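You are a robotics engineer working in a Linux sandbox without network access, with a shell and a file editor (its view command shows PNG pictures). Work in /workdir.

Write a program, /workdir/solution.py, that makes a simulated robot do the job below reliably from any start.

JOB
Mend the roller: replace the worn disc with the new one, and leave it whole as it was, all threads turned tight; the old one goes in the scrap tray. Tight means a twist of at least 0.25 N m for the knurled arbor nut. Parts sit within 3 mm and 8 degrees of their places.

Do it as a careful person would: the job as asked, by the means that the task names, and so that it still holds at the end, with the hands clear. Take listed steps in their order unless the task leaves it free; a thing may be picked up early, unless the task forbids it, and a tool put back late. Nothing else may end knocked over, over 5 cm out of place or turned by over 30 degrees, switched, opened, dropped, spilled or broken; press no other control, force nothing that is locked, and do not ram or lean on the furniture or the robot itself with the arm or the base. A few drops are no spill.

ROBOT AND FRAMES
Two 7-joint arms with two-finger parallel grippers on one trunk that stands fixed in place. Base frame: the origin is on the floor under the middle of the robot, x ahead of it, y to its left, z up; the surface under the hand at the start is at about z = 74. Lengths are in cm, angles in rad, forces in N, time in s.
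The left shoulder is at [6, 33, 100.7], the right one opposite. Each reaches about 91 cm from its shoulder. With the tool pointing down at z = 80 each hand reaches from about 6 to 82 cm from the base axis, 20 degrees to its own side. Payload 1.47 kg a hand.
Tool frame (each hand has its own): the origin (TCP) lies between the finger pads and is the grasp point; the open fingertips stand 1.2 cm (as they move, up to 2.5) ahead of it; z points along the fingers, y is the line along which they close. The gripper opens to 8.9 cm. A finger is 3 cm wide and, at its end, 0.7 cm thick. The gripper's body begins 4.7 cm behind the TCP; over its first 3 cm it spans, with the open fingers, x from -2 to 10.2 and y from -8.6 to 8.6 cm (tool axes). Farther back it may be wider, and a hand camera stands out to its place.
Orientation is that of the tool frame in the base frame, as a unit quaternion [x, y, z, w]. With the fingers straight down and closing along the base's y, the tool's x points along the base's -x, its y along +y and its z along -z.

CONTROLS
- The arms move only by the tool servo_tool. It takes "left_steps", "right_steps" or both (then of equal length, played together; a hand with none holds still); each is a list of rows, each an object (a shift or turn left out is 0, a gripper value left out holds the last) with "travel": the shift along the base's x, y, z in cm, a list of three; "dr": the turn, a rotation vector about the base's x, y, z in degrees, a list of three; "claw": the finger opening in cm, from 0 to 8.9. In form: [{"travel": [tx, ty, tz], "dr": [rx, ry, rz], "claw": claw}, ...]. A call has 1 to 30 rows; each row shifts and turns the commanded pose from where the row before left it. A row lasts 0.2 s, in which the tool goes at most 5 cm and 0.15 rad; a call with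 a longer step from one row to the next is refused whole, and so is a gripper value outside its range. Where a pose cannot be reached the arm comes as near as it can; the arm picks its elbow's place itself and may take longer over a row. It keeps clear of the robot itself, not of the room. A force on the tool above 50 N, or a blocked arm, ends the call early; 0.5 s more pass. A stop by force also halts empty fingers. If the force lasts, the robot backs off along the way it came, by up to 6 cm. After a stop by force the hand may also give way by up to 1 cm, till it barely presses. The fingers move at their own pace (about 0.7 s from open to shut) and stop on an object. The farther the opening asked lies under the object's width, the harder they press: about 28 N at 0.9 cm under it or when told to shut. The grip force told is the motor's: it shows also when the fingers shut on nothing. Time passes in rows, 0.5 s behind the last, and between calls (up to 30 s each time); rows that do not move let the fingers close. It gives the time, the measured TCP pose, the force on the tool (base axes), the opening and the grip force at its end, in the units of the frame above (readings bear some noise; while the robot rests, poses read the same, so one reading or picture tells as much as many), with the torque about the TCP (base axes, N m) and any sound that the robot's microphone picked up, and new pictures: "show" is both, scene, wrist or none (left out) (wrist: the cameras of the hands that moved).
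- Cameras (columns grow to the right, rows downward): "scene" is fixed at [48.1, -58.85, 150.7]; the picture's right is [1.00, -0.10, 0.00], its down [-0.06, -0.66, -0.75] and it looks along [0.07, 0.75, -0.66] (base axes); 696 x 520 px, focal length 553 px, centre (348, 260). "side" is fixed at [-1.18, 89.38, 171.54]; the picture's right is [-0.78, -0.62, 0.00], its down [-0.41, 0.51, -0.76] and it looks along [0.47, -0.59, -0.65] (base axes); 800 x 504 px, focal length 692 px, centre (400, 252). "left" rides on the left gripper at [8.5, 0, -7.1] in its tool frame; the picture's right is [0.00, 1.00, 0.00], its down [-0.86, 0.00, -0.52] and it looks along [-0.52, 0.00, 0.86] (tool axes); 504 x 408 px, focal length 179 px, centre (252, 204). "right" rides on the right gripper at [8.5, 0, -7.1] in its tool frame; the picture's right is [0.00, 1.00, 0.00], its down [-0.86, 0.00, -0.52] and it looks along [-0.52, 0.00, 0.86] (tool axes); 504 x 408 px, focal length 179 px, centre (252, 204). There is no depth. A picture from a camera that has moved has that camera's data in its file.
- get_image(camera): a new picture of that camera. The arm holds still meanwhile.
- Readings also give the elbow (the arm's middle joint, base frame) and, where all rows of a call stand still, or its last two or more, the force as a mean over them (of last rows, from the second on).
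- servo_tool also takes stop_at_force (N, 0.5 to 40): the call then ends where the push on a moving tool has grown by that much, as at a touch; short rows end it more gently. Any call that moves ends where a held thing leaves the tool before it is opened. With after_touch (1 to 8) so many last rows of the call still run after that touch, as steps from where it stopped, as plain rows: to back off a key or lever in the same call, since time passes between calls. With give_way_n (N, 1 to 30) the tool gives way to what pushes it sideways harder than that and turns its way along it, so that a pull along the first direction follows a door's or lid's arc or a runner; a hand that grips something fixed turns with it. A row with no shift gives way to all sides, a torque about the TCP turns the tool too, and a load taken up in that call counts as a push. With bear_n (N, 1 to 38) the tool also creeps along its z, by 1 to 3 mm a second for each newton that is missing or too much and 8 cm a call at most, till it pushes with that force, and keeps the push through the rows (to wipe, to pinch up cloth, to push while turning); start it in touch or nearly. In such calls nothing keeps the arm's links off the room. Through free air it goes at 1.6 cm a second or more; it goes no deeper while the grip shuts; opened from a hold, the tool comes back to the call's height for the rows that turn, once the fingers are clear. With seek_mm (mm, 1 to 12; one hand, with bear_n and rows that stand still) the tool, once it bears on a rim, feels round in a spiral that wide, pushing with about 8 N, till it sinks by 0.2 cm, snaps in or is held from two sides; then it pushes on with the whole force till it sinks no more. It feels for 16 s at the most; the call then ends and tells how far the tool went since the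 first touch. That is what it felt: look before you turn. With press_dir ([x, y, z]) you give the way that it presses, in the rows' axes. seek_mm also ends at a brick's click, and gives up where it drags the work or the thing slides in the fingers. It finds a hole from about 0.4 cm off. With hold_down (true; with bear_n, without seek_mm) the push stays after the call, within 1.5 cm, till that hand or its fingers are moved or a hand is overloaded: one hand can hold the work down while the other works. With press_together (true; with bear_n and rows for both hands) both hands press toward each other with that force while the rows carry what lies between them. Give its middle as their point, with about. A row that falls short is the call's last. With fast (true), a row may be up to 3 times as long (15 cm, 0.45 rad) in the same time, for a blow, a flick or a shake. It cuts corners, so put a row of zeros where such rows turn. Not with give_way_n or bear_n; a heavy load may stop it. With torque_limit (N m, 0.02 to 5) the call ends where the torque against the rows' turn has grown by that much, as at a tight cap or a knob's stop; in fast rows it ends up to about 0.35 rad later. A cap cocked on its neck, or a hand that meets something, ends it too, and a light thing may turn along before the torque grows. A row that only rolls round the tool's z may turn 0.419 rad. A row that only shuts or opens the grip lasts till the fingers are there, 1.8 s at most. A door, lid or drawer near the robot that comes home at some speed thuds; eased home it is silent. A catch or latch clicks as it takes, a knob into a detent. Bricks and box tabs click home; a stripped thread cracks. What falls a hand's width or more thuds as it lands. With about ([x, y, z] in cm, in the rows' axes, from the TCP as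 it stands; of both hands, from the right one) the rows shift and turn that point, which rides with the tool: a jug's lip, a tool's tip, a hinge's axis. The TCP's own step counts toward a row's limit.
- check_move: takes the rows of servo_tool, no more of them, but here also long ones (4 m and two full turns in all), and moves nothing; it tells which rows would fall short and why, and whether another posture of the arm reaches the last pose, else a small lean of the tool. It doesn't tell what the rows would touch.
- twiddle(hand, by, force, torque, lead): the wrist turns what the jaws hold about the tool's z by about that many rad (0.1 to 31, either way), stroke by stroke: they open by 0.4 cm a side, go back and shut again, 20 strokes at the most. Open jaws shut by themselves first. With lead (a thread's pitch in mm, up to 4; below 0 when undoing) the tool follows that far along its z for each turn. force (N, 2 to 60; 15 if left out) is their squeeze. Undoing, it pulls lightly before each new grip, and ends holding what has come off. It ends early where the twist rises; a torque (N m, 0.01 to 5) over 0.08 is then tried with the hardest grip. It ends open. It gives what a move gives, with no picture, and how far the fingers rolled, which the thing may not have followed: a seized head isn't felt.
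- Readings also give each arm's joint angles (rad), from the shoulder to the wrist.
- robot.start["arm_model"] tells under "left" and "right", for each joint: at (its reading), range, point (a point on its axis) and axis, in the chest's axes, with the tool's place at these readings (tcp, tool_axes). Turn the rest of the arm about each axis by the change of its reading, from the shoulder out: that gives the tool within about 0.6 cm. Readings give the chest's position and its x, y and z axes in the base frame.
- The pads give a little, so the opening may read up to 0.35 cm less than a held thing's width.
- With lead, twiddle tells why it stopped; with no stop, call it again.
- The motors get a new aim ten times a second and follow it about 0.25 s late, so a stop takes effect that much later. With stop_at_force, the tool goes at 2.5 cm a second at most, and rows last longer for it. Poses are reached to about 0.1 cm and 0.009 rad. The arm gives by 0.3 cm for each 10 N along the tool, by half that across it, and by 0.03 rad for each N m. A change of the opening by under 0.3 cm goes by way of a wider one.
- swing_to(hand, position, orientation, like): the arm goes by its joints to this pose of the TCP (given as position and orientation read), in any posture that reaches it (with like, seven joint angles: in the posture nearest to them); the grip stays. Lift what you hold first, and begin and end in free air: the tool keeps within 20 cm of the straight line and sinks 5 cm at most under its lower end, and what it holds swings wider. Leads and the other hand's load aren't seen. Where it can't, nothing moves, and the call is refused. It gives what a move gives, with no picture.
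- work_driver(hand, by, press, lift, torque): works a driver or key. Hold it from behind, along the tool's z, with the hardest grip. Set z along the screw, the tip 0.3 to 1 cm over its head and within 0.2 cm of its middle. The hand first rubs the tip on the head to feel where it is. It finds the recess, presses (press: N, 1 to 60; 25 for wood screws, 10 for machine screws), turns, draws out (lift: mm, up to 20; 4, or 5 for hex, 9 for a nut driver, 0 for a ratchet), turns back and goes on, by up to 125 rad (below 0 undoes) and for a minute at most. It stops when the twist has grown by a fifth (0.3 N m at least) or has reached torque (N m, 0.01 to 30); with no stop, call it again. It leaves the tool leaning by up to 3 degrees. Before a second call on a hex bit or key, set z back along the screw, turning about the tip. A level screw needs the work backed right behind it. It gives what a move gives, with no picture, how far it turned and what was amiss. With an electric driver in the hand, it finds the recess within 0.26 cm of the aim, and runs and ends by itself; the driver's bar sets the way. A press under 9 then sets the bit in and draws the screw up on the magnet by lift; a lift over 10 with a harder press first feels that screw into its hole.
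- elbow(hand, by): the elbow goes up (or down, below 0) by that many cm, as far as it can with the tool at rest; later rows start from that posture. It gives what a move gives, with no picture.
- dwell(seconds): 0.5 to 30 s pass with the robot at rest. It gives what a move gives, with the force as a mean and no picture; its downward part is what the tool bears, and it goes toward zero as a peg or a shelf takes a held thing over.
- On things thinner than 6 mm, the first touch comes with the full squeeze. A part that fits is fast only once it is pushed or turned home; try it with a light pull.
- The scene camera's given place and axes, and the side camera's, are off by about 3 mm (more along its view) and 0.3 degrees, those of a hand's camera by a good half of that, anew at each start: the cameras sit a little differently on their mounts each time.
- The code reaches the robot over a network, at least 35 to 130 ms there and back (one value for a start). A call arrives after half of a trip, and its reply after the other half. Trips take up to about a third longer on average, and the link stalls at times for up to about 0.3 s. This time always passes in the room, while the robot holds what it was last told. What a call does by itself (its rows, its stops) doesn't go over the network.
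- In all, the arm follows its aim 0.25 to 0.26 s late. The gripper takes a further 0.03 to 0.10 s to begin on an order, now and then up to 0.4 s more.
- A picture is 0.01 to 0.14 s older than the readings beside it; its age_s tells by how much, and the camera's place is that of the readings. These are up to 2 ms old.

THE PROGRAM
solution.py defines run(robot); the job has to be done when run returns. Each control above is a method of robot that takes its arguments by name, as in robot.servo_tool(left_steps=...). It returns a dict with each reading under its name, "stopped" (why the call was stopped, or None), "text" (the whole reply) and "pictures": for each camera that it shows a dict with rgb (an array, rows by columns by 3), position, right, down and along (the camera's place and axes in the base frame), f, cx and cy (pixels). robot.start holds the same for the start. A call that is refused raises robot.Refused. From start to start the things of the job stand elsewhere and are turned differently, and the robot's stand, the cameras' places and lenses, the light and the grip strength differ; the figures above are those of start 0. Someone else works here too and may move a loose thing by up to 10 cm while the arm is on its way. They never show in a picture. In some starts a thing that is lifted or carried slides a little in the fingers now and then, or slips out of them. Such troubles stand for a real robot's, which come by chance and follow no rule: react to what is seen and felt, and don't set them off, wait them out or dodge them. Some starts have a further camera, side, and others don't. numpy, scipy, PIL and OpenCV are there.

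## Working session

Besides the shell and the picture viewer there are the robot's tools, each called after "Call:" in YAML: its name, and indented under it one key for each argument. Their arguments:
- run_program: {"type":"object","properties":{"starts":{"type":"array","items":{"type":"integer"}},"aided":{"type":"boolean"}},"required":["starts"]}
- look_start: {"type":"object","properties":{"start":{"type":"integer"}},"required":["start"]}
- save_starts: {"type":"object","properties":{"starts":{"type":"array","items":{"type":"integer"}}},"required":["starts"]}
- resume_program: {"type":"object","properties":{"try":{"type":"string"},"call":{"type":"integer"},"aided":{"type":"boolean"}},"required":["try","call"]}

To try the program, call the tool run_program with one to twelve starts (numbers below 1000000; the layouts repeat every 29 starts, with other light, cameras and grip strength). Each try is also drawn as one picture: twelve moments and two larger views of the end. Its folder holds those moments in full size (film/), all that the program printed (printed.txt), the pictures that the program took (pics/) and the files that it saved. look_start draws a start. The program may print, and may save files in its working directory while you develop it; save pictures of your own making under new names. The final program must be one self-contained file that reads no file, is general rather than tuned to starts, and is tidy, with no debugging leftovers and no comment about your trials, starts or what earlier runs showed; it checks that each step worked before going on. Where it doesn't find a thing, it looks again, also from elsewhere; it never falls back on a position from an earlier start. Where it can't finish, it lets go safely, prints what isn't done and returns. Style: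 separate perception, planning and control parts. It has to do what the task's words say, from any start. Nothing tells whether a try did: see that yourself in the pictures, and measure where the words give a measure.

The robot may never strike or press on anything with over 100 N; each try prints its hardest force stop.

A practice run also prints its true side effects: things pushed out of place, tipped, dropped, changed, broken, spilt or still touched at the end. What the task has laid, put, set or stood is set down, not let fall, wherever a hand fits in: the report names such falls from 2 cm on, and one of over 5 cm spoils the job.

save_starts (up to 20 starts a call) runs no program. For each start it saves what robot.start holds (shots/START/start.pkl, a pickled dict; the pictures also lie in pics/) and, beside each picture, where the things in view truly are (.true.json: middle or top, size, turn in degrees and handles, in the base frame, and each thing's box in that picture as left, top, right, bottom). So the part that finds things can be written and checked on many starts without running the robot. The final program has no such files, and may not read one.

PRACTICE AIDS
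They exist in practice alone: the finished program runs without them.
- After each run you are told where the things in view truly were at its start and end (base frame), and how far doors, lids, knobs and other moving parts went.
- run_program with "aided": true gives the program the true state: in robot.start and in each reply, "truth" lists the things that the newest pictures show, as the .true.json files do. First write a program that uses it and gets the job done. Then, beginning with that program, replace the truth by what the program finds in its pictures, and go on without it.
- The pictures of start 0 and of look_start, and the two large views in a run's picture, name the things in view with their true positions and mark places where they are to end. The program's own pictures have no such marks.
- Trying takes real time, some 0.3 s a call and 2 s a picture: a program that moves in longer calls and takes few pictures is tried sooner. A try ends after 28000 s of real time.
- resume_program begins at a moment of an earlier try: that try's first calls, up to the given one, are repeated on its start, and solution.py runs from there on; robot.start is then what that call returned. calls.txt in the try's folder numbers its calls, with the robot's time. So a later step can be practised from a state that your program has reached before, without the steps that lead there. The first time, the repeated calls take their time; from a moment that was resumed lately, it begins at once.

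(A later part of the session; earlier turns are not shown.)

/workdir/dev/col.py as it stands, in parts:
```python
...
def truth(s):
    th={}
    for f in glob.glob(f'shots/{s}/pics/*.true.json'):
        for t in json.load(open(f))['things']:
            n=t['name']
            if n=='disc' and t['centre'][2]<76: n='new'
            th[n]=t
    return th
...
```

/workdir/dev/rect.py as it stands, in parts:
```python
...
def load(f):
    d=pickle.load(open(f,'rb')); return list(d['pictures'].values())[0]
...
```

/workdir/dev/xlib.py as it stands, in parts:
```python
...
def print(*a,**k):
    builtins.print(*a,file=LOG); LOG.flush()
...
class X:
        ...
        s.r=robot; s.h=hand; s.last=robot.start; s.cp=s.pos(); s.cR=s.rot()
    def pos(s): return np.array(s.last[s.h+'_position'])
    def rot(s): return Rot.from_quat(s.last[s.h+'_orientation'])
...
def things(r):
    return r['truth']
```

```bash
mkdir -p /workdir/src; cd /workdir; cat > src/a_head.py <<'E'
"""Mend the brush roller.

The nut, the flange and the discs and spacers above the worn disc come off the arbor and
wait on the bench, the worn disc goes into the scrap tray, the new one takes its place, and
the rest goes back in reverse order before the nut is turned tight.

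Lengths are in cm, angles in rad, forces in N. The file has four parts: perception
(pictures to poses), planning (poses to hand poses), control (the arms) and the job.
"""
from dataclasses import dataclass
from functools import cached_property

import cv2
import numpy as np
from scipy import ndimage, optimize
from scipy.spatial.transform import Rotation

UP = np.array([0.0, 0.0, 1.0])
SIXTH = np.pi / 3


@dataclass(frozen=True)
class Kind:
    """A ring-shaped part. Its frame lies in the middle of its top face, x toward a corner of the bore."""
    name: str
    radius: float       # of the cylinder that the fingers grip
    wall: float         # height of that cylinder
    height: float       # of the whole part
    extent: float       # radius of the whole part
    grip_depth: float   # how far the fingertips go under the top face
    hexagonal: bool = True


NUT = Kind("nut", 2.0, 2.0, 2.0, 2.0, 1.6, hexagonal=False)
FLANGE = Kind("flange", 2.7, 1.0, 1.0, 2.7, 0.8)
SPACER = Kind("spacer", 2.0, 1.0, 1.0, 2.0, 0.8)
DISC = Kind("disc", 2.0, 1.0, 2.2, 5.0, 0.8)
WORN = Kind("worn disc", 2.0, 1.0, 2.2, 5.0, 0.8)

BENCH_Z = 74.0          # roughly; it is measured before anything is gripped
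ARBOR_HEIGHT = 19.0     # the stud's end, flush with the tight nut, over the bench
STUD_LENGTH = 2.1       # from the stud's end down to the hexagon
STUD_RADIUS = 0.6
PITCH = 0.175
BORE_APOTHEM = 0.975
CHAMFER = 0.07
PLATE_RADIUS, PLATE_HEIGHT = 8.5, 1.5
TRAY_SIDE, TRAY_HEIGHT, TRAY_FLOOR = 16.0, 3.5, 0.4


class Failure(Exception):
    """The job cannot go on."""


class Mishap(Exception):
    """A step went wrong in a way that another look and another try can mend."""


@dataclass(frozen=True)
class Pose:
    R: np.ndarray
    p: np.ndarray

    @staticmethod
    def level(position, turn=0.0):
        return Pose(spin(turn * UP), np.array(position, float))

    def __matmul__(self, other):
        return Pose(self.R @ other.R, self.R @ other.p + self.p)

    def inverse(self):
        return Pose(self.R.T, -self.R.T @ self.p)

    def apply(self, points):
        return points @ self.R.T + self.p

    def shifted(self, shift):
        return Pose(self.R, self.p + shift)

    def at_height(self, z):
        return self.shifted((z - self.p[2]) * UP)

    @property
    def turn(self):
        """The direction of the x axis, seen from above."""
        return np.arctan2(self.R[1, 0], self.R[0, 0])

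    @property
    def tilt(self):
        return np.arccos(min(abs(self.R[2, 2]), 1.0))


def spin(vector):
    return Rotation.from_rotvec(vector).as_matrix()


def spin_vector(matrix):
    return Rotation.from_matrix(matrix).as_rotvec()


def wrap(angle, period=2 * np.pi):
    return (angle + period / 2) % period - period / 2


def length(vector):
    return np.linalg.norm(vector, axis=-1)


def circle(radius, count, z=0.0):
    angles = np.arange(count) * 2 * np.pi / count
    return np.column_stack([radius * np.cos(angles), radius * np.sin(angles), np.full(count, z)])


def finger_reach(gap):
    """How far the fingertips stand ahead of the TCP at this opening."""
    return np.interp(gap, [0, 2, 3, 4, 5, 6, 7, 8.9], [2.45, 2.55, 2.52, 2.45, 2.33, 2.15, 1.9, 1.25])


E
cat > src/b_perception.py <<'E'
# ------------------------------------------------------------------------------ perception

class View:
    """A picture with its camera; `tool` and `gap` tell where the fingers hide things."""

    def __init__(self, picture, mount=np.zeros(6), balance=np.ones(3), tool=None, gap=0.0):
        self.picture, self.balance, self.tool, self.gap = picture, balance, tool, gap
        axes = np.column_stack([picture["right"], picture["down"], picture["along"]])
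        self.origin = np.asarray(picture["position"]) + axes @ mount[:3]
        self.axes = axes @ spin(mount[3:])
        self.f = picture["f"]
        self.centre = np.array([picture["cx"], picture["cy"]]) - 0.5

    def remounted(self, mount):
        return View(self.picture, mount, self.balance, self.tool, self.gap)

    @cached_property
    def image(self):
        return cv2.GaussianBlur(np.asarray(self.picture["rgb"], np.float32), (0, 0), 0.5)

    @cached_property
    def colours(self):
        """Brightness, log(red / green) and log(blue / green), all as against the bench."""
        rgb = (cv2.GaussianBlur(self.image, (0, 0), 0.8) + 8) / self.balance
        red, green, blue = np.moveaxis(np.log(rgb), 2, 0)
        return np.dstack([rgb.mean(axis=2), red - green, blue - green]).astype(np.float32)

    @cached_property
    def edges(self):
        return edge_field(self.image)

    def project(self, points):
        local = (points - self.origin) @ self.axes
        return self.centre + self.f * local[..., :2] / np.maximum(local[..., 2:], 1e-3)

    def sees(self, points):
        """Whether the points lie in the picture and are not behind the hand."""
        pixels = self.project(points)
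        rows, columns = self.image.shape[:2]
        seen = np.all((pixels > 2) & (pixels < [columns - 3, rows - 3]), axis=-1)
        if self.tool is None:
            return seen
        to_tool = self.tool.inverse()
        eye = to_tool.apply(self.origin)
        rays = to_tool.apply(points) - eye
        seen &= pixels[..., 1] < 0.8 * rows
        for x in (1.6, 0.8, 0.0, -0.8, -1.6):
            share = (x - eye[0]) / np.minimum(rays[..., 0], -1e-6)
            side, ahead = np.abs(eye[1] + share * rays[..., 1]) - self.gap / 2, eye[2] + share * rays[..., 2]
            width = np.interp(ahead, [-5.0, -2.0, 0.0, 2.5], [6.0, 3.5, 1.6, 1.0])
            seen &= ~((share < 1) & (ahead < finger_reach(self.gap) + 0.1) & (side > -0.08) & (side < width))
        return seen

    def colour_at(self, points):
        return sample(self.colours, self.project(points))


def sample(image, pixels):
    grid = pixels.reshape(len(pixels), -1, 2).astype(np.float32)
    values = cv2.remap(image, grid, None, cv2.INTER_LINEAR, borderMode=cv2.BORDER_REPLICATE)
    return values.reshape(pixels.shape[:-1] + image.shape[2:])


def edge_field(image):
    """Each pixel's edge direction as a doubled angle, of length 1 for a clear edge and 0 for none."""
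    scale = 1 / np.sqrt(cv2.GaussianBlur(image.mean(axis=2), (0, 0), 1.5) + 10)[..., None]
    dx, dy = (cv2.Scharr(image, cv2.CV_32F, *order) / 32 * scale for order in ((1, 0), (0, 1)))
    xx, yy, xy = (cv2.GaussianBlur((a * b).sum(axis=2), (0, 0), 0.6) for a, b in ((dx, dx), (dy, dy), (dx, dy)))
    return np.dstack([xx - yy, 2 * xy]) / (xx + yy + 0.4)[..., None]


def doubled(normals):
    x, y = normals[..., 0], normals[..., 1]
    return np.stack([x * x - y * y, 2 * x * y], axis=-1)


def is_red(colour):
    return (colour[..., 1] > 0.55) & (colour[..., 2] > -0.45)


def is_blue(colour):
    return colour[..., 2] - colour[..., 1] > 0.5


def is_brass(colour):
    warmth = colour[..., 1] - colour[..., 2]
    return (warmth > 0.33) & (colour[..., 2] < -0.2) & (colour[..., 1] < 0.5)


def is_bench(colour):
    return (np.abs(colour[..., 1:]).max(axis=-1) < 0.14) & (colour[..., 0] > 0.6) & (colour[..., 0] < 1.6)


class BenchMap:
    """A grid on the bench, on which the colours of several views are laid together."""
    CELL = 0.5

    def __init__(self, z):
        self.z = z
        self.corner = np.array([15.0, -75.0])
        cells = np.stack(np.meshgrid(np.arange(170), np.arange(300), indexing="ij"), axis=-1)
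        self.xy = self.corner + cells * self.CELL

    def points(self, height):
        return np.dstack([self.xy, np.full(self.xy.shape[:2], self.z + height)])

    def marks(self, view, test, height):
        points = self.points(height)
        return test(view.colour_at(points)) & view.sees(points)

    def footprint(self, views, test, heights):
        """Votes for a prism of this colour: for it where all its heights match, against where bench shows."""
        votes = np.zeros(self.xy.shape[:2], np.float32)
        for view in views:
            votes += np.all([self.marks(view, test, height) for height in heights], axis=0)
            votes -= np.any([self.marks(view, is_bench, height) for height in heights], axis=0)
        return votes

    def mean_over(self, votes, shape, reach):
        """The mean of the votes over a shape laid round each cell."""
        steps = np.arange(-reach, reach + 0.1, self.CELL)
        kernel = shape(*np.meshgrid(steps, steps, indexing="ij")).astype(np.float32)
        return cv2.filter2D(votes, -1, kernel / kernel.sum())

    def ring_mean(self, votes, inner, outer):
        return self.mean_over(votes, lambda x, y: (np.hypot(x, y) >= inner) & (np.hypot(x, y) <= outer), np.ceil(outer))

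    def best(self, score):
        index = np.unravel_index(np.argmax(score), score.shape)
        return self.xy[index], score[index]

    def value(self, grid, xy):
        cells = np.moveaxis((xy - self.corner) / self.CELL, -1, 0)
        return ndimage.map_coordinates(grid, cells, order=1, mode="nearest")


def bench_colour(picture):
    """The bench's colour in a picture of the whole work place."""
    view = View(picture)
    points = BenchMap(BENCH_Z).points(0.0)[40:120:2, 70:230:2]
    rgb = sample(view.image, view.project(points))[view.sees(points)]
    grey = rgb[(np.ptp(rgb, axis=1) < 0.3 * rgb.max(axis=1)) & (rgb.mean(axis=1) > 40) & (rgb.mean(axis=1) < 150)]
    return (np.median(grey, axis=0) if len(grey) > 20 else np.full(3, 80.0)) + 8


def find_roller(grid, views):
    """The place of the brass stack that stands on a blue plate, or None."""
    stack = grid.ring_mean(grid.footprint(views, is_brass, (5.5, 8.5, 14.0)), 0.0, 4.0)
    blue = sum(grid.marks(view, is_blue, 1.0).astype(np.float32) for view in views)
    plate = grid.ring_mean(blue, 4.0, 6.0)
    xy, score = grid.best(np.minimum(stack, 2 * plate) + 0.3 * (stack + plate))
    return xy if score > 0.6 else None


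def find_spare(grid, views, roller):
    """The place of the brass disc that lies on the bench, or None."""
    votes = grid.footprint(views, is_brass, (1.0,))
    score = np.minimum(grid.ring_mean(votes, 2.5, 4.5), -grid.ring_mean(votes, 5.5, 7.0))
    xy, score = grid.best(np.where(length(grid.xy - roller) > 10, score, -9))
    return xy if score > 0.45 else None


def find_tray(grid, views):
    """The pose of the red square tray's floor, or None."""
    votes = grid.footprint(views, is_red, (0.3, TRAY_HEIGHT - 0.3))
    found = []
    for turn in np.arange(0, np.pi / 2, 0.07):
        def size(x, y, c=np.cos(turn), s=np.sin(turn)):
            return 2 * np.maximum(np.abs(c * x + s * y), np.abs(c * y - s * x))
        inside = grid.mean_over(votes, lambda x, y: size(x, y) <= TRAY_SIDE, 14)
        around = grid.mean_over(votes, lambda x, y: np.abs(size(x, y) - TRAY_SIDE - 1.5) < 1.5, 14)
        found.append(grid.best(np.where(inside > 0.25, inside - 0.4 * around, -9)) + (turn,))
    xy, score, turn = max(found, key=lambda entry: entry[1])
    return Pose.level([*xy, grid.z + TRAY_FLOOR], turn) if score > 0.3 else None


def open_bench(grid, views, things):
    """For each cell, the distance to the bench's edge or to what stands on it, but for the given (xy, radius)."""
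    clear = np.any([grid.marks(view, is_bench, 0.0) for view in views if view.tool is not None], axis=0)
    clear |= sum(grid.marks(view, is_bench, 0.0).astype(int) for view in views) >= 2
    for xy, radius in things:
        clear |= length(grid.xy - xy) < radius
    clear = ndimage.binary_opening(clear, iterations=3)
    clear = ~ndimage.binary_opening(~clear, iterations=2)
    return ndimage.distance_transform_edt(np.pad(clear, 1))[1:-1, 1:-1] * grid.CELL


def rim_outline(radius, z):
    points = circle(radius, 48, z)
    return points, circle(1.0, 48)


def bore_outline(kind, z):
    """Points on the bore's edge, and the directions that lead from the part's face over that edge."""
    if not kind.hexagonal:
        return circle(STUD_RADIUS + CHAMFER, 24, z), -circle(1.0, 24)
    normals = np.repeat(circle(1.0, 6) @ spin(SIXTH / 2 * UP).T, 6, axis=0)
    along = np.tile(np.linspace(-0.38, 0.38, 6), 6)[:, None] * np.cross(UP, normals)
    return BORE_APOTHEM * normals + along + z * UP, -normals


RIM, BORE, LOWER = range(3)


def visible_outline(view, kind, pose, arbor=None):
    """The part's edges that the camera can see: points, their directions outward and their groups."""
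    pieces = [(RIM, rim_outline(kind.radius - CHAMFER, 0.0)), (BORE, bore_outline(kind, 0.0))]
    if kind.wall < kind.height:
        pieces.append((LOWER, rim_outline(2.6, -kind.wall)))
    else:
        pieces.append((LOWER, rim_outline(kind.radius, CHAMFER - kind.wall)))
    points = np.vstack([piece[0] for _, piece in pieces])
    outward = np.vstack([piece[1] for _, piece in pieces])
    groups = np.concatenate([np.full(len(piece[0]), group) for group, piece in pieces])
    rays = pose.inverse().apply(view.origin) - points
    seen = view.sees(pose.apply(points))
    for share in (0.3, 0.65, 1.0):
        passing = points - share * rays * points[:, 2:] / rays[:, 2:]
        seen &= (groups != LOWER) | (length(passing[:, :2]) > kind.radius + 0.15 * share)
    points, outward = pose.apply(points), outward @ pose.R.T
    if arbor is not None:
        seen &= ~behind_arbor(view, points, arbor)
    return points[seen], outward[seen], groups[seen]


def behind_arbor(view, points, arbor):
    hidden = np.zeros(len(points), bool)
    rays = view.origin - points
    for z in arbor[2] - np.arange(0.0, 10.0, 0.3):
        passing = points + rays * ((z - points[:, 2]) / rays[:, 2])[:, None]
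        radius = STUD_RADIUS + 0.15 if z > arbor[2] - STUD_LENGTH else BORE_APOTHEM + 0.2
        hidden |= (z > points[:, 2] + 0.2) & (length(passing[:, :2] - arbor[:2]) < radius)
    return hidden


def image_normals(view, points, outward, axis):
    pixels = view.project(points)
    along = view.project(points + 0.01 * np.cross(axis, outward)) - pixels
    normals = np.column_stack([along[:, 1], -along[:, 0]]) / length(along)[:, None]
    sign = np.sign(np.sum(normals * (view.project(points + 0.01 * outward) - pixels), axis=1))
    return pixels, normals * sign[:, None]


def nearest_edges(view, pixels, normals, reach):
    """The offset along each normal to the best edge within reach (in pixels), and its weight."""
    step = 0.25
    offsets = np.arange(-reach - 3 * step, reach + 3.5 * step, step)
    line = pixels[:, None] + offsets[None, :, None] * normals[:, None]
    across = (normals[:, ::-1] * [1, -1])[:, None]
    profile = sum(sample(view.image, line + shift * across) for shift in (-1.0, 0.0, 1.0)) / 3
    slope = ndimage.gaussian_filter1d(profile, 0.45 / step, axis=1, order=1, mode="nearest") / step
    contrast = length(slope) / np.sqrt(profile.mean(axis=(1, 2)) + 10)[:, None]
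    before, middle, after = contrast[:, 2:-4], contrast[:, 3:-3], contrast[:, 4:-2]
    clarity = middle ** 2 / (middle ** 2 + 0.6)
    merit = (middle >= before) * (middle > after) * np.sqrt(middle) * np.exp(-(offsets[3:-3] / reach) ** 2)
    best = np.arange(len(pixels)), merit.argmax(axis=1)
    bend = np.minimum(before[best] - 2 * middle[best] + after[best], -1e-9)
    refined = offsets[3:-3][best[1]] + step * np.clip((before[best] - after[best]) / (2 * bend), -1, 1)
    return refined, clarity[best] * (merit[best] > 0)


@dataclass(frozen=True)
class Sighting:
    pose: Pose
    support: float      # near 1 if the picture shows all the edges, near 0 for chance


def fit_part(view, kind, start, height_sd, tilt_sd, arbor=None):
    """Moves the part's outline from `start` onto the picture's edges; the sd's hold it to the start's plane."""
    pose, glare = start, 0.0
    firmness = 0.25 / np.array([3.0, 3.0, height_sd, tilt_sd, tilt_sd, 1.0, 0.15])
    for reach in (3.0, 2.5, 2.0, 1.5, 1.25, 1.25):
        points, outward, groups = visible_outline(view, kind, pose, arbor)
        if len(points) < 20:
            return Sighting(pose, 0.0)
        pixels, normals = image_normals(view, points, outward, pose.R[:, 2])
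        offsets, weights = nearest_edges(view, pixels, normals, reach)
        weights *= np.array([1.0, 1.5, 0.4])[groups]
        slopes = np.column_stack([np.sum((view.project(points + 0.01 * axis) - pixels) * normals, axis=1) / 0.01
                                  for axis in np.eye(3)])
        jacobian = np.column_stack([slopes, np.cross(points - pose.p, slopes), groups != LOWER])
        drift = np.concatenate([pose.p - start.p, spin_vector(pose.R @ start.R.T), [0.0]])
        step = np.zeros(7)
        for _ in range(4):
            trust = 0.3 * weights / (1 + ((offsets - jacobian @ step) / (0.3 * reach)) ** 2)
            step = np.linalg.solve(jacobian.T @ (trust[:, None] * jacobian) + np.diag(firmness ** 2),
                                   jacobian.T @ (trust * offsets) - firmness ** 2 * drift)
        pose = Pose(spin(step[3:6]) @ pose.R, pose.p + step[:3])
    return Sighting(pose, edge_support(view, kind, pose, arbor))


def edge_support(view, kind, pose, arbor):
    points, outward, groups = visible_outline(view, kind, pose, arbor)
    if len(points) < 20:
        return 0.0
    pixels, normals = image_normals(view, points, outward, pose.R[:, 2])
    match = np.sum(sample(view.edges, pixels) * doubled(normals), axis=1)
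    rim, bore, lower = (match[groups == group].sum() / max(np.sum(groups == group), least)
                        for group, least in ((RIM, 28), (BORE, 14), (LOWER, 8)))
    return 0.3 * (rim + bore) + 0.25 * min(rim, bore) + 0.15 * lower


def has_colour(view, kind, pose):
    """Whether the part's face, and what lies round it, have the colours of its kind."""
    def colours(radius, z):
        points = pose.apply(circle(radius, 36, z))
        return view.colour_at(points)[view.sees(points)]

    def share(test, colour):
        return test(colour).mean() if len(colour) else 0.0

    face, brush = colours(kind.radius - 0.45, 0.0), colours(3.4, -1.1)
    blue, red = np.mean(face[:, 2] - face[:, 1] > 0.25), np.mean(face[:, 1] > 0.3)
    if kind is SPACER:
        return blue > 0.4
    if kind is WORN:
        return red > 0.4 and share(is_red, brush) < 0.5
    if kind is DISC:
        return share(is_brass, brush) > 0.35 and max(blue, red) < 0.3
    return max(blue, red, share(is_brass, face)) < 0.3


def outline_peaks(view, kind, plane, reach, count):
    """Poses in the given plane, up to `reach` from its origin, where the rim and the bore may lie."""
    cell = np.clip(length(plane.p - view.origin) / view.f, 0.07, 0.14)
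    half = int(kind.radius / cell) + 2
    steps = np.arange(-int(reach / cell) - half, int(reach / cell) + half + 1) * cell
    flat = np.dstack([*np.meshgrid(steps, steps), np.zeros((len(steps), len(steps)))])
    points = plane.apply(flat)
    field = edge_field(sample(view.image, view.project(points))) * view.sees(points)[..., None]

    def response(outline, outward):
        kernel = np.zeros((2 * half + 1, 2 * half + 1, 2), np.float32)
        columns, rows = (np.round(outline[:, :2] / cell).astype(int) + half).T
        np.add.at(kernel, (rows, columns), doubled(outward) / len(outline))
        return sum(cv2.filter2D(field[..., i], -1, kernel[..., i]) for i in range(2))

    turns = np.arange(6) * SIXTH / 6 if kind.hexagonal else np.zeros(1)
    outline, outward = bore_outline(kind, 0.0)
    bores = np.array([response(outline @ spin(turn * UP).T, outward @ spin(turn * UP).T) for turn in turns])
    score = response(*rim_outline(kind.radius - CHAMFER, 0.0)) + bores.max(axis=0)
    score = np.where(length(flat) <= reach, cv2.GaussianBlur(score, (0, 0), 0.7), 0.0)
    peaks = np.argwhere((score == ndimage.maximum_filter(score, int(0.5 / cell) | 1)) & (score > 0.3))
    peaks = sorted(map(tuple, peaks), key=lambda peak: -score[peak])[:count]
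    return [plane @ Pose.level(flat[peak], turns[bores[:, peak[0], peak[1]].argmax()]) for peak in peaks]


def find_part(view, kind, plane, reach, height_sd=0.03, tilt_sd=0.005, arbor=None, allowed=lambda pose: True):
    """The best sighting of such a part with its top face about in the given plane, or None."""
    starts = outline_peaks(view, kind, plane, reach, 4 if reach < 4 else 12)
    found = [fit_part(view, kind, start, height_sd, tilt_sd, arbor) for start in starts if allowed(start)]
    found = [seen for seen in found if seen.support > 0.42 and has_colour(view, kind, seen.pose)]
    return max(found, key=lambda seen: seen.support, default=None)


def calibrate(views, guess):
    """How the hand's camera sits on its mount, and the top of the nut, from several views of that nut."""
    mount, top = np.zeros(6), np.array(guess, float)
    for reach in (3.5, 1.0, 0.5):
        sights = [(view, find_part(view.remounted(mount), NUT, Pose.level(top), reach, height_sd=0.5)) for view in views]
        sights = [(view, view.remounted(mount).project(seen.pose.p)) for view, seen in sights if seen]
        if len(sights) < 5:
            return None

        def misfit(values):
            errors = [view.remounted(values[:6]).project(values[6:]) - pixel for view, pixel in sights]
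            return np.concatenate([*errors, 0.15 * values[:6] / [0.25, 0.25, 0.25, 0.004, 0.004, 0.004]])

        values = optimize.least_squares(misfit, np.concatenate([mount, top]), loss="soft_l1", f_scale=0.3).x
        mount, top = values[:6], values[6:]
    return (mount, top) if np.median(np.abs(misfit(values)[:-6])) < 0.5 else None


E
cat > dev/t_survey.py <<'E'
import sys,time; sys.path.insert(0,'dev')
exec(open('src/a_head.py').read()+open('src/b_perception.py').read())
from col import truth
import pickle
ims=[]
drop=sys.argv[1].split(',') if len(sys.argv)>1 else []
E=[]
for s in range(69):
    d=pickle.load(open(f'shots/{s}/start.pkl','rb')); th=truth(s); t0=time.time()
    views=[]
    for c,p in d['pictures'].items():
        if c in drop: continue
        tool=Pose(Rotation.from_quat(d[c+'_orientation']).as_matrix(),np.array(d[c+'_position'])) if c in('left','right') else None
        views.append(View(p,balance=bench_colour(p),tool=tool,gap=d.get(c+'_finger_gap',0)))
    g=BenchMap(74); r=find_roller(g,views); sp=find_spare(g,views,r) if r is not None else None; tr=find_tray(g,views)
    e=lambda a,b: 99 if a is None else length(a[:2]-np.array(b[:2]))
    er=[e(r,th['worn disc']['centre']),e(sp,th['new']['centre']),e(tr and tr.p,th['scrap']['top']),99 if tr is None else abs(np.degrees(wrap(tr.turn-np.radians(th['scrap']['yaw']),np.pi/2)))]
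    E.append(er)
    if max(er[:3])>1.2 or er[3]>6: print(s,np.round(er,1))
    if s<30 and max(er)<99:
        D=open_bench(g,views,[(r,10),(sp,7),(tr.p[:2],13)])
        im=cv2.applyColorMap(np.clip(D*15,0,255).astype(np.uint8),cv2.COLORMAP_VIRIDIS); im[D==0]=0
        for q in (r,sp,tr.p[:2]): cv2.circle(im,tuple(map(int,((q-g.corner)*2)[::-1])),6,(0,0,255))
        ims.append(im[::-1,::-1])
print(np.round(np.percentile(E,[50,90,100],axis=0),2),time.time()-t0)
while len(ims)<30: ims.append(ims[0]*0)
cv2.imwrite('/tmp/z.png',np.vstack([np.hstack(ims[i:i+6]) for i in range(0,30,6)]))
E
python3 dev/t_survey.py; python3 dev/t_survey.py side
```

```text
8 [1.8 0.4 0.5 3.8]
9 [1.6 0.9 0.5 1. ]
12 [1.6 0.7 0.4 0.2]
17 [1.4 0.9 0.4 2.1]
19 [1.6 0.9 0.2 1. ]
23 [1.4 0.5 0.1 1.1]
24 [1.4 0.8 0.2 0.9]
25 [1.4 0.6 0.3 3. ]
33 [2.2 0.9 0.2 0.2]
36 [1.  0.4 1.3 1.8]
37 [1.1 0.3 1.5 0.2]
40 [1.8 0.6 0.4 2. ]
57 [1.8 0.5 0.4 1.1]
61 [0.5 0.6 1.5 4. ]
65 [1.  0.4 1.2 2.2]
66 [1.4 0.4 0.5 0.2]
67 [1.4 0.4 0.4 2.8]
68 [1.4 0.2 0.4 0.1]
[[1.12 0.5  0.41 1.18]
 [1.45 0.82 0.88 2.99]
 [2.24 1.06 1.49 4.01]] 1.2242066860198975
3 [1.  0.1 1.2 1.8]
4 [1.6 0.4 0.2 0.2]
6 [1.6 0.4 0.2 0.9]
8 [1.4 0.4 0.5 3.8]
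15 [1.8 0.1 0.2 1.2]
19 [1.8 0.8 0.3 1. ]
21 [1.4 0.3 0.7 1.8]
24 [1.4 0.5 0.6 0.9]
26 [1.4 1.  0.4 1.2]
27 [1.6 0.8 0.3 0.8]
32 [0.7 0.6 1.2 1.8]
33 [1.8 0.4 0.2 0.2]
34 [1.6 0.3 0.6 0.1]
35 [1.4 0.7 0.4 0.9]
37 [0.7 0.4 1.5 0.2]
38 [1.4 0.4 0.1 1. ]
40 [1.4 0.6 0.4 2. ]
46 [1.1 1.2 0.5 1.9]
50 [1.8 0.5 0.3 1.8]
57 [1.8 0.5 0.4 1.1]
61 [0.7 0.6 1.2 5.8]
62 [1.4 1.  0.2 0.2]
63 [1.5 0.6 0.  0.1]
65 [1.  0.4 1.3 2.2]
66 [1.4 0.4 0.5 0.2]
68 [1.4 0.2 0.4 0.1]
[[1.12 0.45 0.41 1.18]
 [1.58 0.9  0.88 2.81]
 [1.8  1.2  1.49 5.78]] 1.3198349475860596
```

View /tmp/z.png

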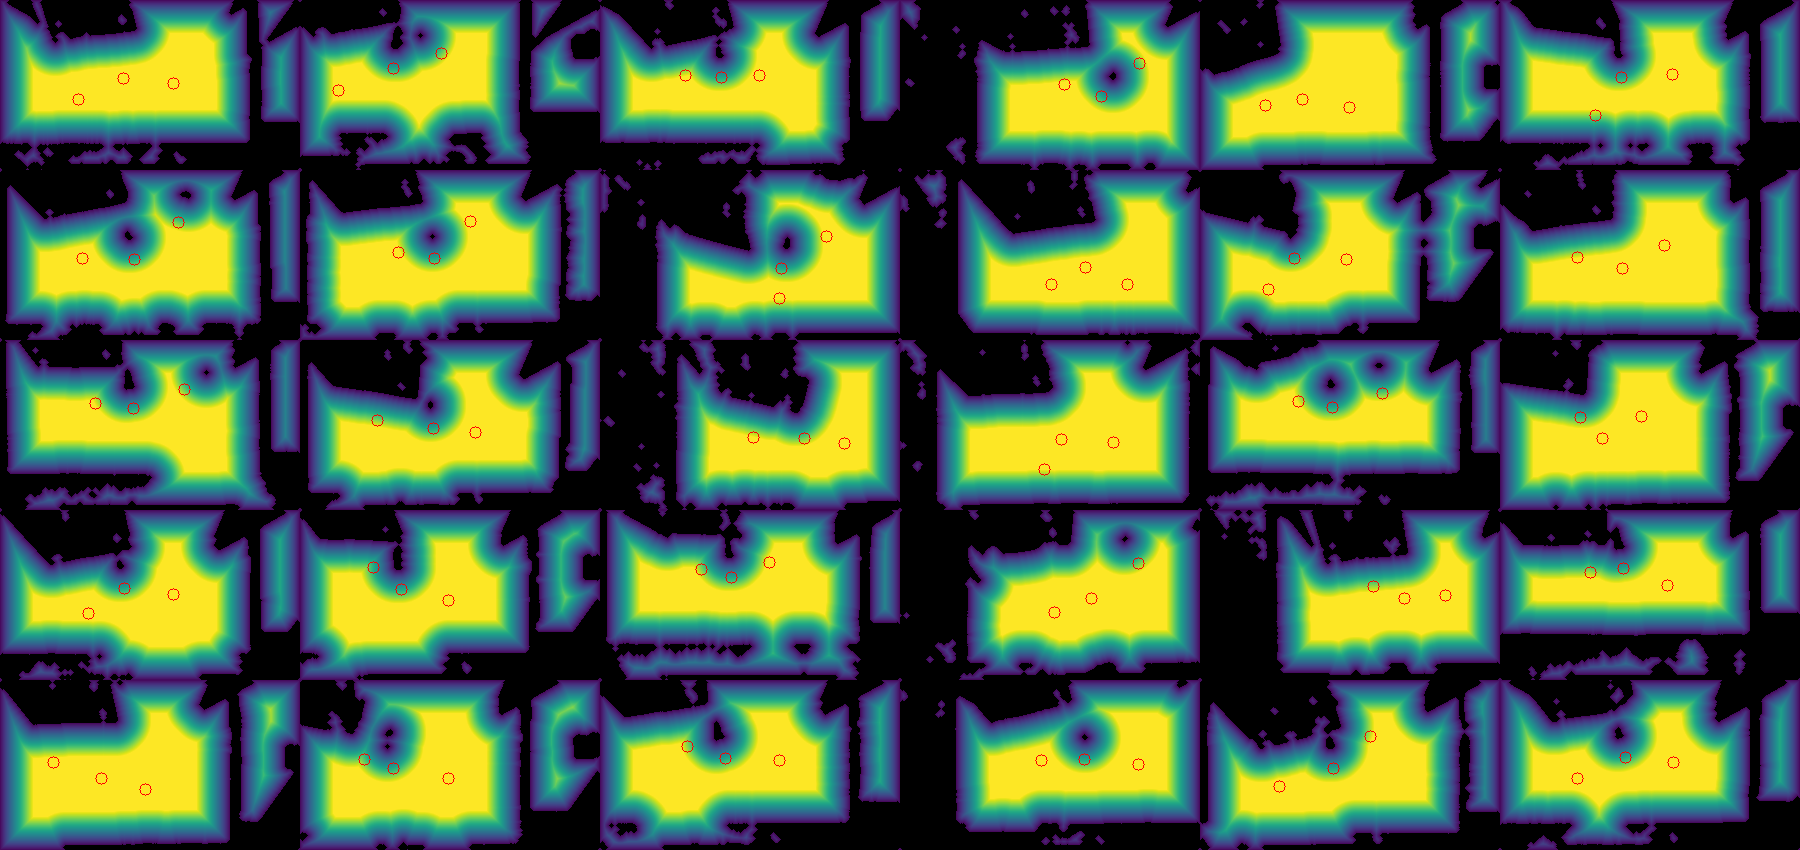

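```bash
cd /workdir; ls; ls src dev runs; cat src/a_head.py
```

```text
dev
pics
runs
shots
solution.py
src
start0
dev:
__pycache__
col.py
geo.py
kin.py
mont.py
ortho.py
rect.py
t_survey.py
xlib.py

runs:
004_start0
005_start0
006_start0
007_start23
008_start0
009_start0
010_start0

src:
a_head.py
b_perception.py
"""Mend the brush roller.

The nut, the flange and the discs and spacers above the worn disc come off the arbor and
wait on the bench, the worn disc goes into the scrap tray, the new one takes its place, and
the rest goes back in reverse order before the nut is turned tight.

Lengths are in cm, angles in rad, forces in N. The file has four parts: perception
(pictures to poses), planning (poses to hand poses), control (the arms) and the job.
"""
from dataclasses import dataclass
from functools import cached_property

import cv2
import numpy as np
from scipy import ndimage, optimize
from scipy.spatial.transform import Rotation

UP = np.array([0.0, 0.0, 1.0])
SIXTH = np.pi / 3


@dataclass(frozen=True)
class Kind:
    """A ring-shaped part. Its frame lies in the middle of its top face, x toward a corner of the bore."""
    name: str
    radius: float       # of the cylinder that the fingers grip
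    wall: float         # height of that cylinder
    height: float       # of the whole part
    extent: float       # radius of the whole part
    grip_depth: float   # how far the fingertips go under the top face
    hexagonal: bool = True


NUT = Kind("nut", 2.0, 2.0, 2.0, 2.0, 1.6, hexagonal=False)
FLANGE = Kind("flange", 2.7, 1.0, 1.0, 2.7, 0.8)
SPACER = Kind("spacer", 2.0, 1.0, 1.0, 2.0, 0.8)
DISC = Kind("disc", 2.0, 1.0, 2.2, 5.0, 0.8)
WORN = Kind("worn disc", 2.0, 1.0, 2.2, 5.0, 0.8)

BENCH_Z = 74.0          # roughly; it is measured before anything is gripped
ARBOR_HEIGHT = 19.0     # the stud's end, flush with the tight nut, over the bench
STUD_LENGTH = 2.1       # from the stud's end down to the hexagon
STUD_RADIUS = 0.6
PITCH = 0.175
BORE_APOTHEM = 0.975
CHAMFER = 0.07
PLATE_RADIUS, PLATE_HEIGHT = 8.5, 1.5
TRAY_SIDE, TRAY_HEIGHT, TRAY_FLOOR = 16.0, 3.5, 0.4


class Failure(Exception):
    """The job cannot go on."""


class Mishap(Exception):
    """A step went wrong in a way that another look and another try can mend."""


@dataclass(frozen=True)
class Pose:
    R: np.ndarray
    p: np.ndarray

    @staticmethod
    def level(position, turn=0.0):
        return Pose(spin(turn * UP), np.array(position, float))

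    def __matmul__(self, other):
        return Pose(self.R @ other.R, self.R @ other.p + self.p)

    def inverse(self):
        return Pose(self.R.T, -self.R.T @ self.p)

    def apply(self, points):
        return points @ self.R.T + self.p

    def shifted(self, shift):
        return Pose(self.R, self.p + shift)

    def at_height(self, z):
        return self.shifted((z - self.p[2]) * UP)

    @property
    def turn(self):
        """The direction of the x axis, seen from above."""
        return np.arctan2(self.R[1, 0], self.R[0, 0])

    @property
    def tilt(self):
        return np.arccos(min(abs(self.R[2, 2]), 1.0))


def spin(vector):
    return Rotation.from_rotvec(vector).as_matrix()


def spin_vector(matrix):
    return Rotation.from_matrix(matrix).as_rotvec()


def wrap(angle, period=2 * np.pi):
    return (angle + period / 2) % period - period / 2


def length(vector):
    return np.linalg.norm(vector, axis=-1)


def circle(radius, count, z=0.0):
    angles = np.arange(count) * 2 * np.pi / count
    return np.column_stack([radius * np.cos(angles), radius * np.sin(angles), np.full(count, z)])


def finger_reach(gap):
    """How far the fingertips stand ahead of the TCP at this opening."""
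    return np.interp(gap, [0, 2, 3, 4, 5, 6, 7, 8.9], [2.45, 2.55, 2.52, 2.45, 2.33, 2.15, 1.9, 1.25])
```

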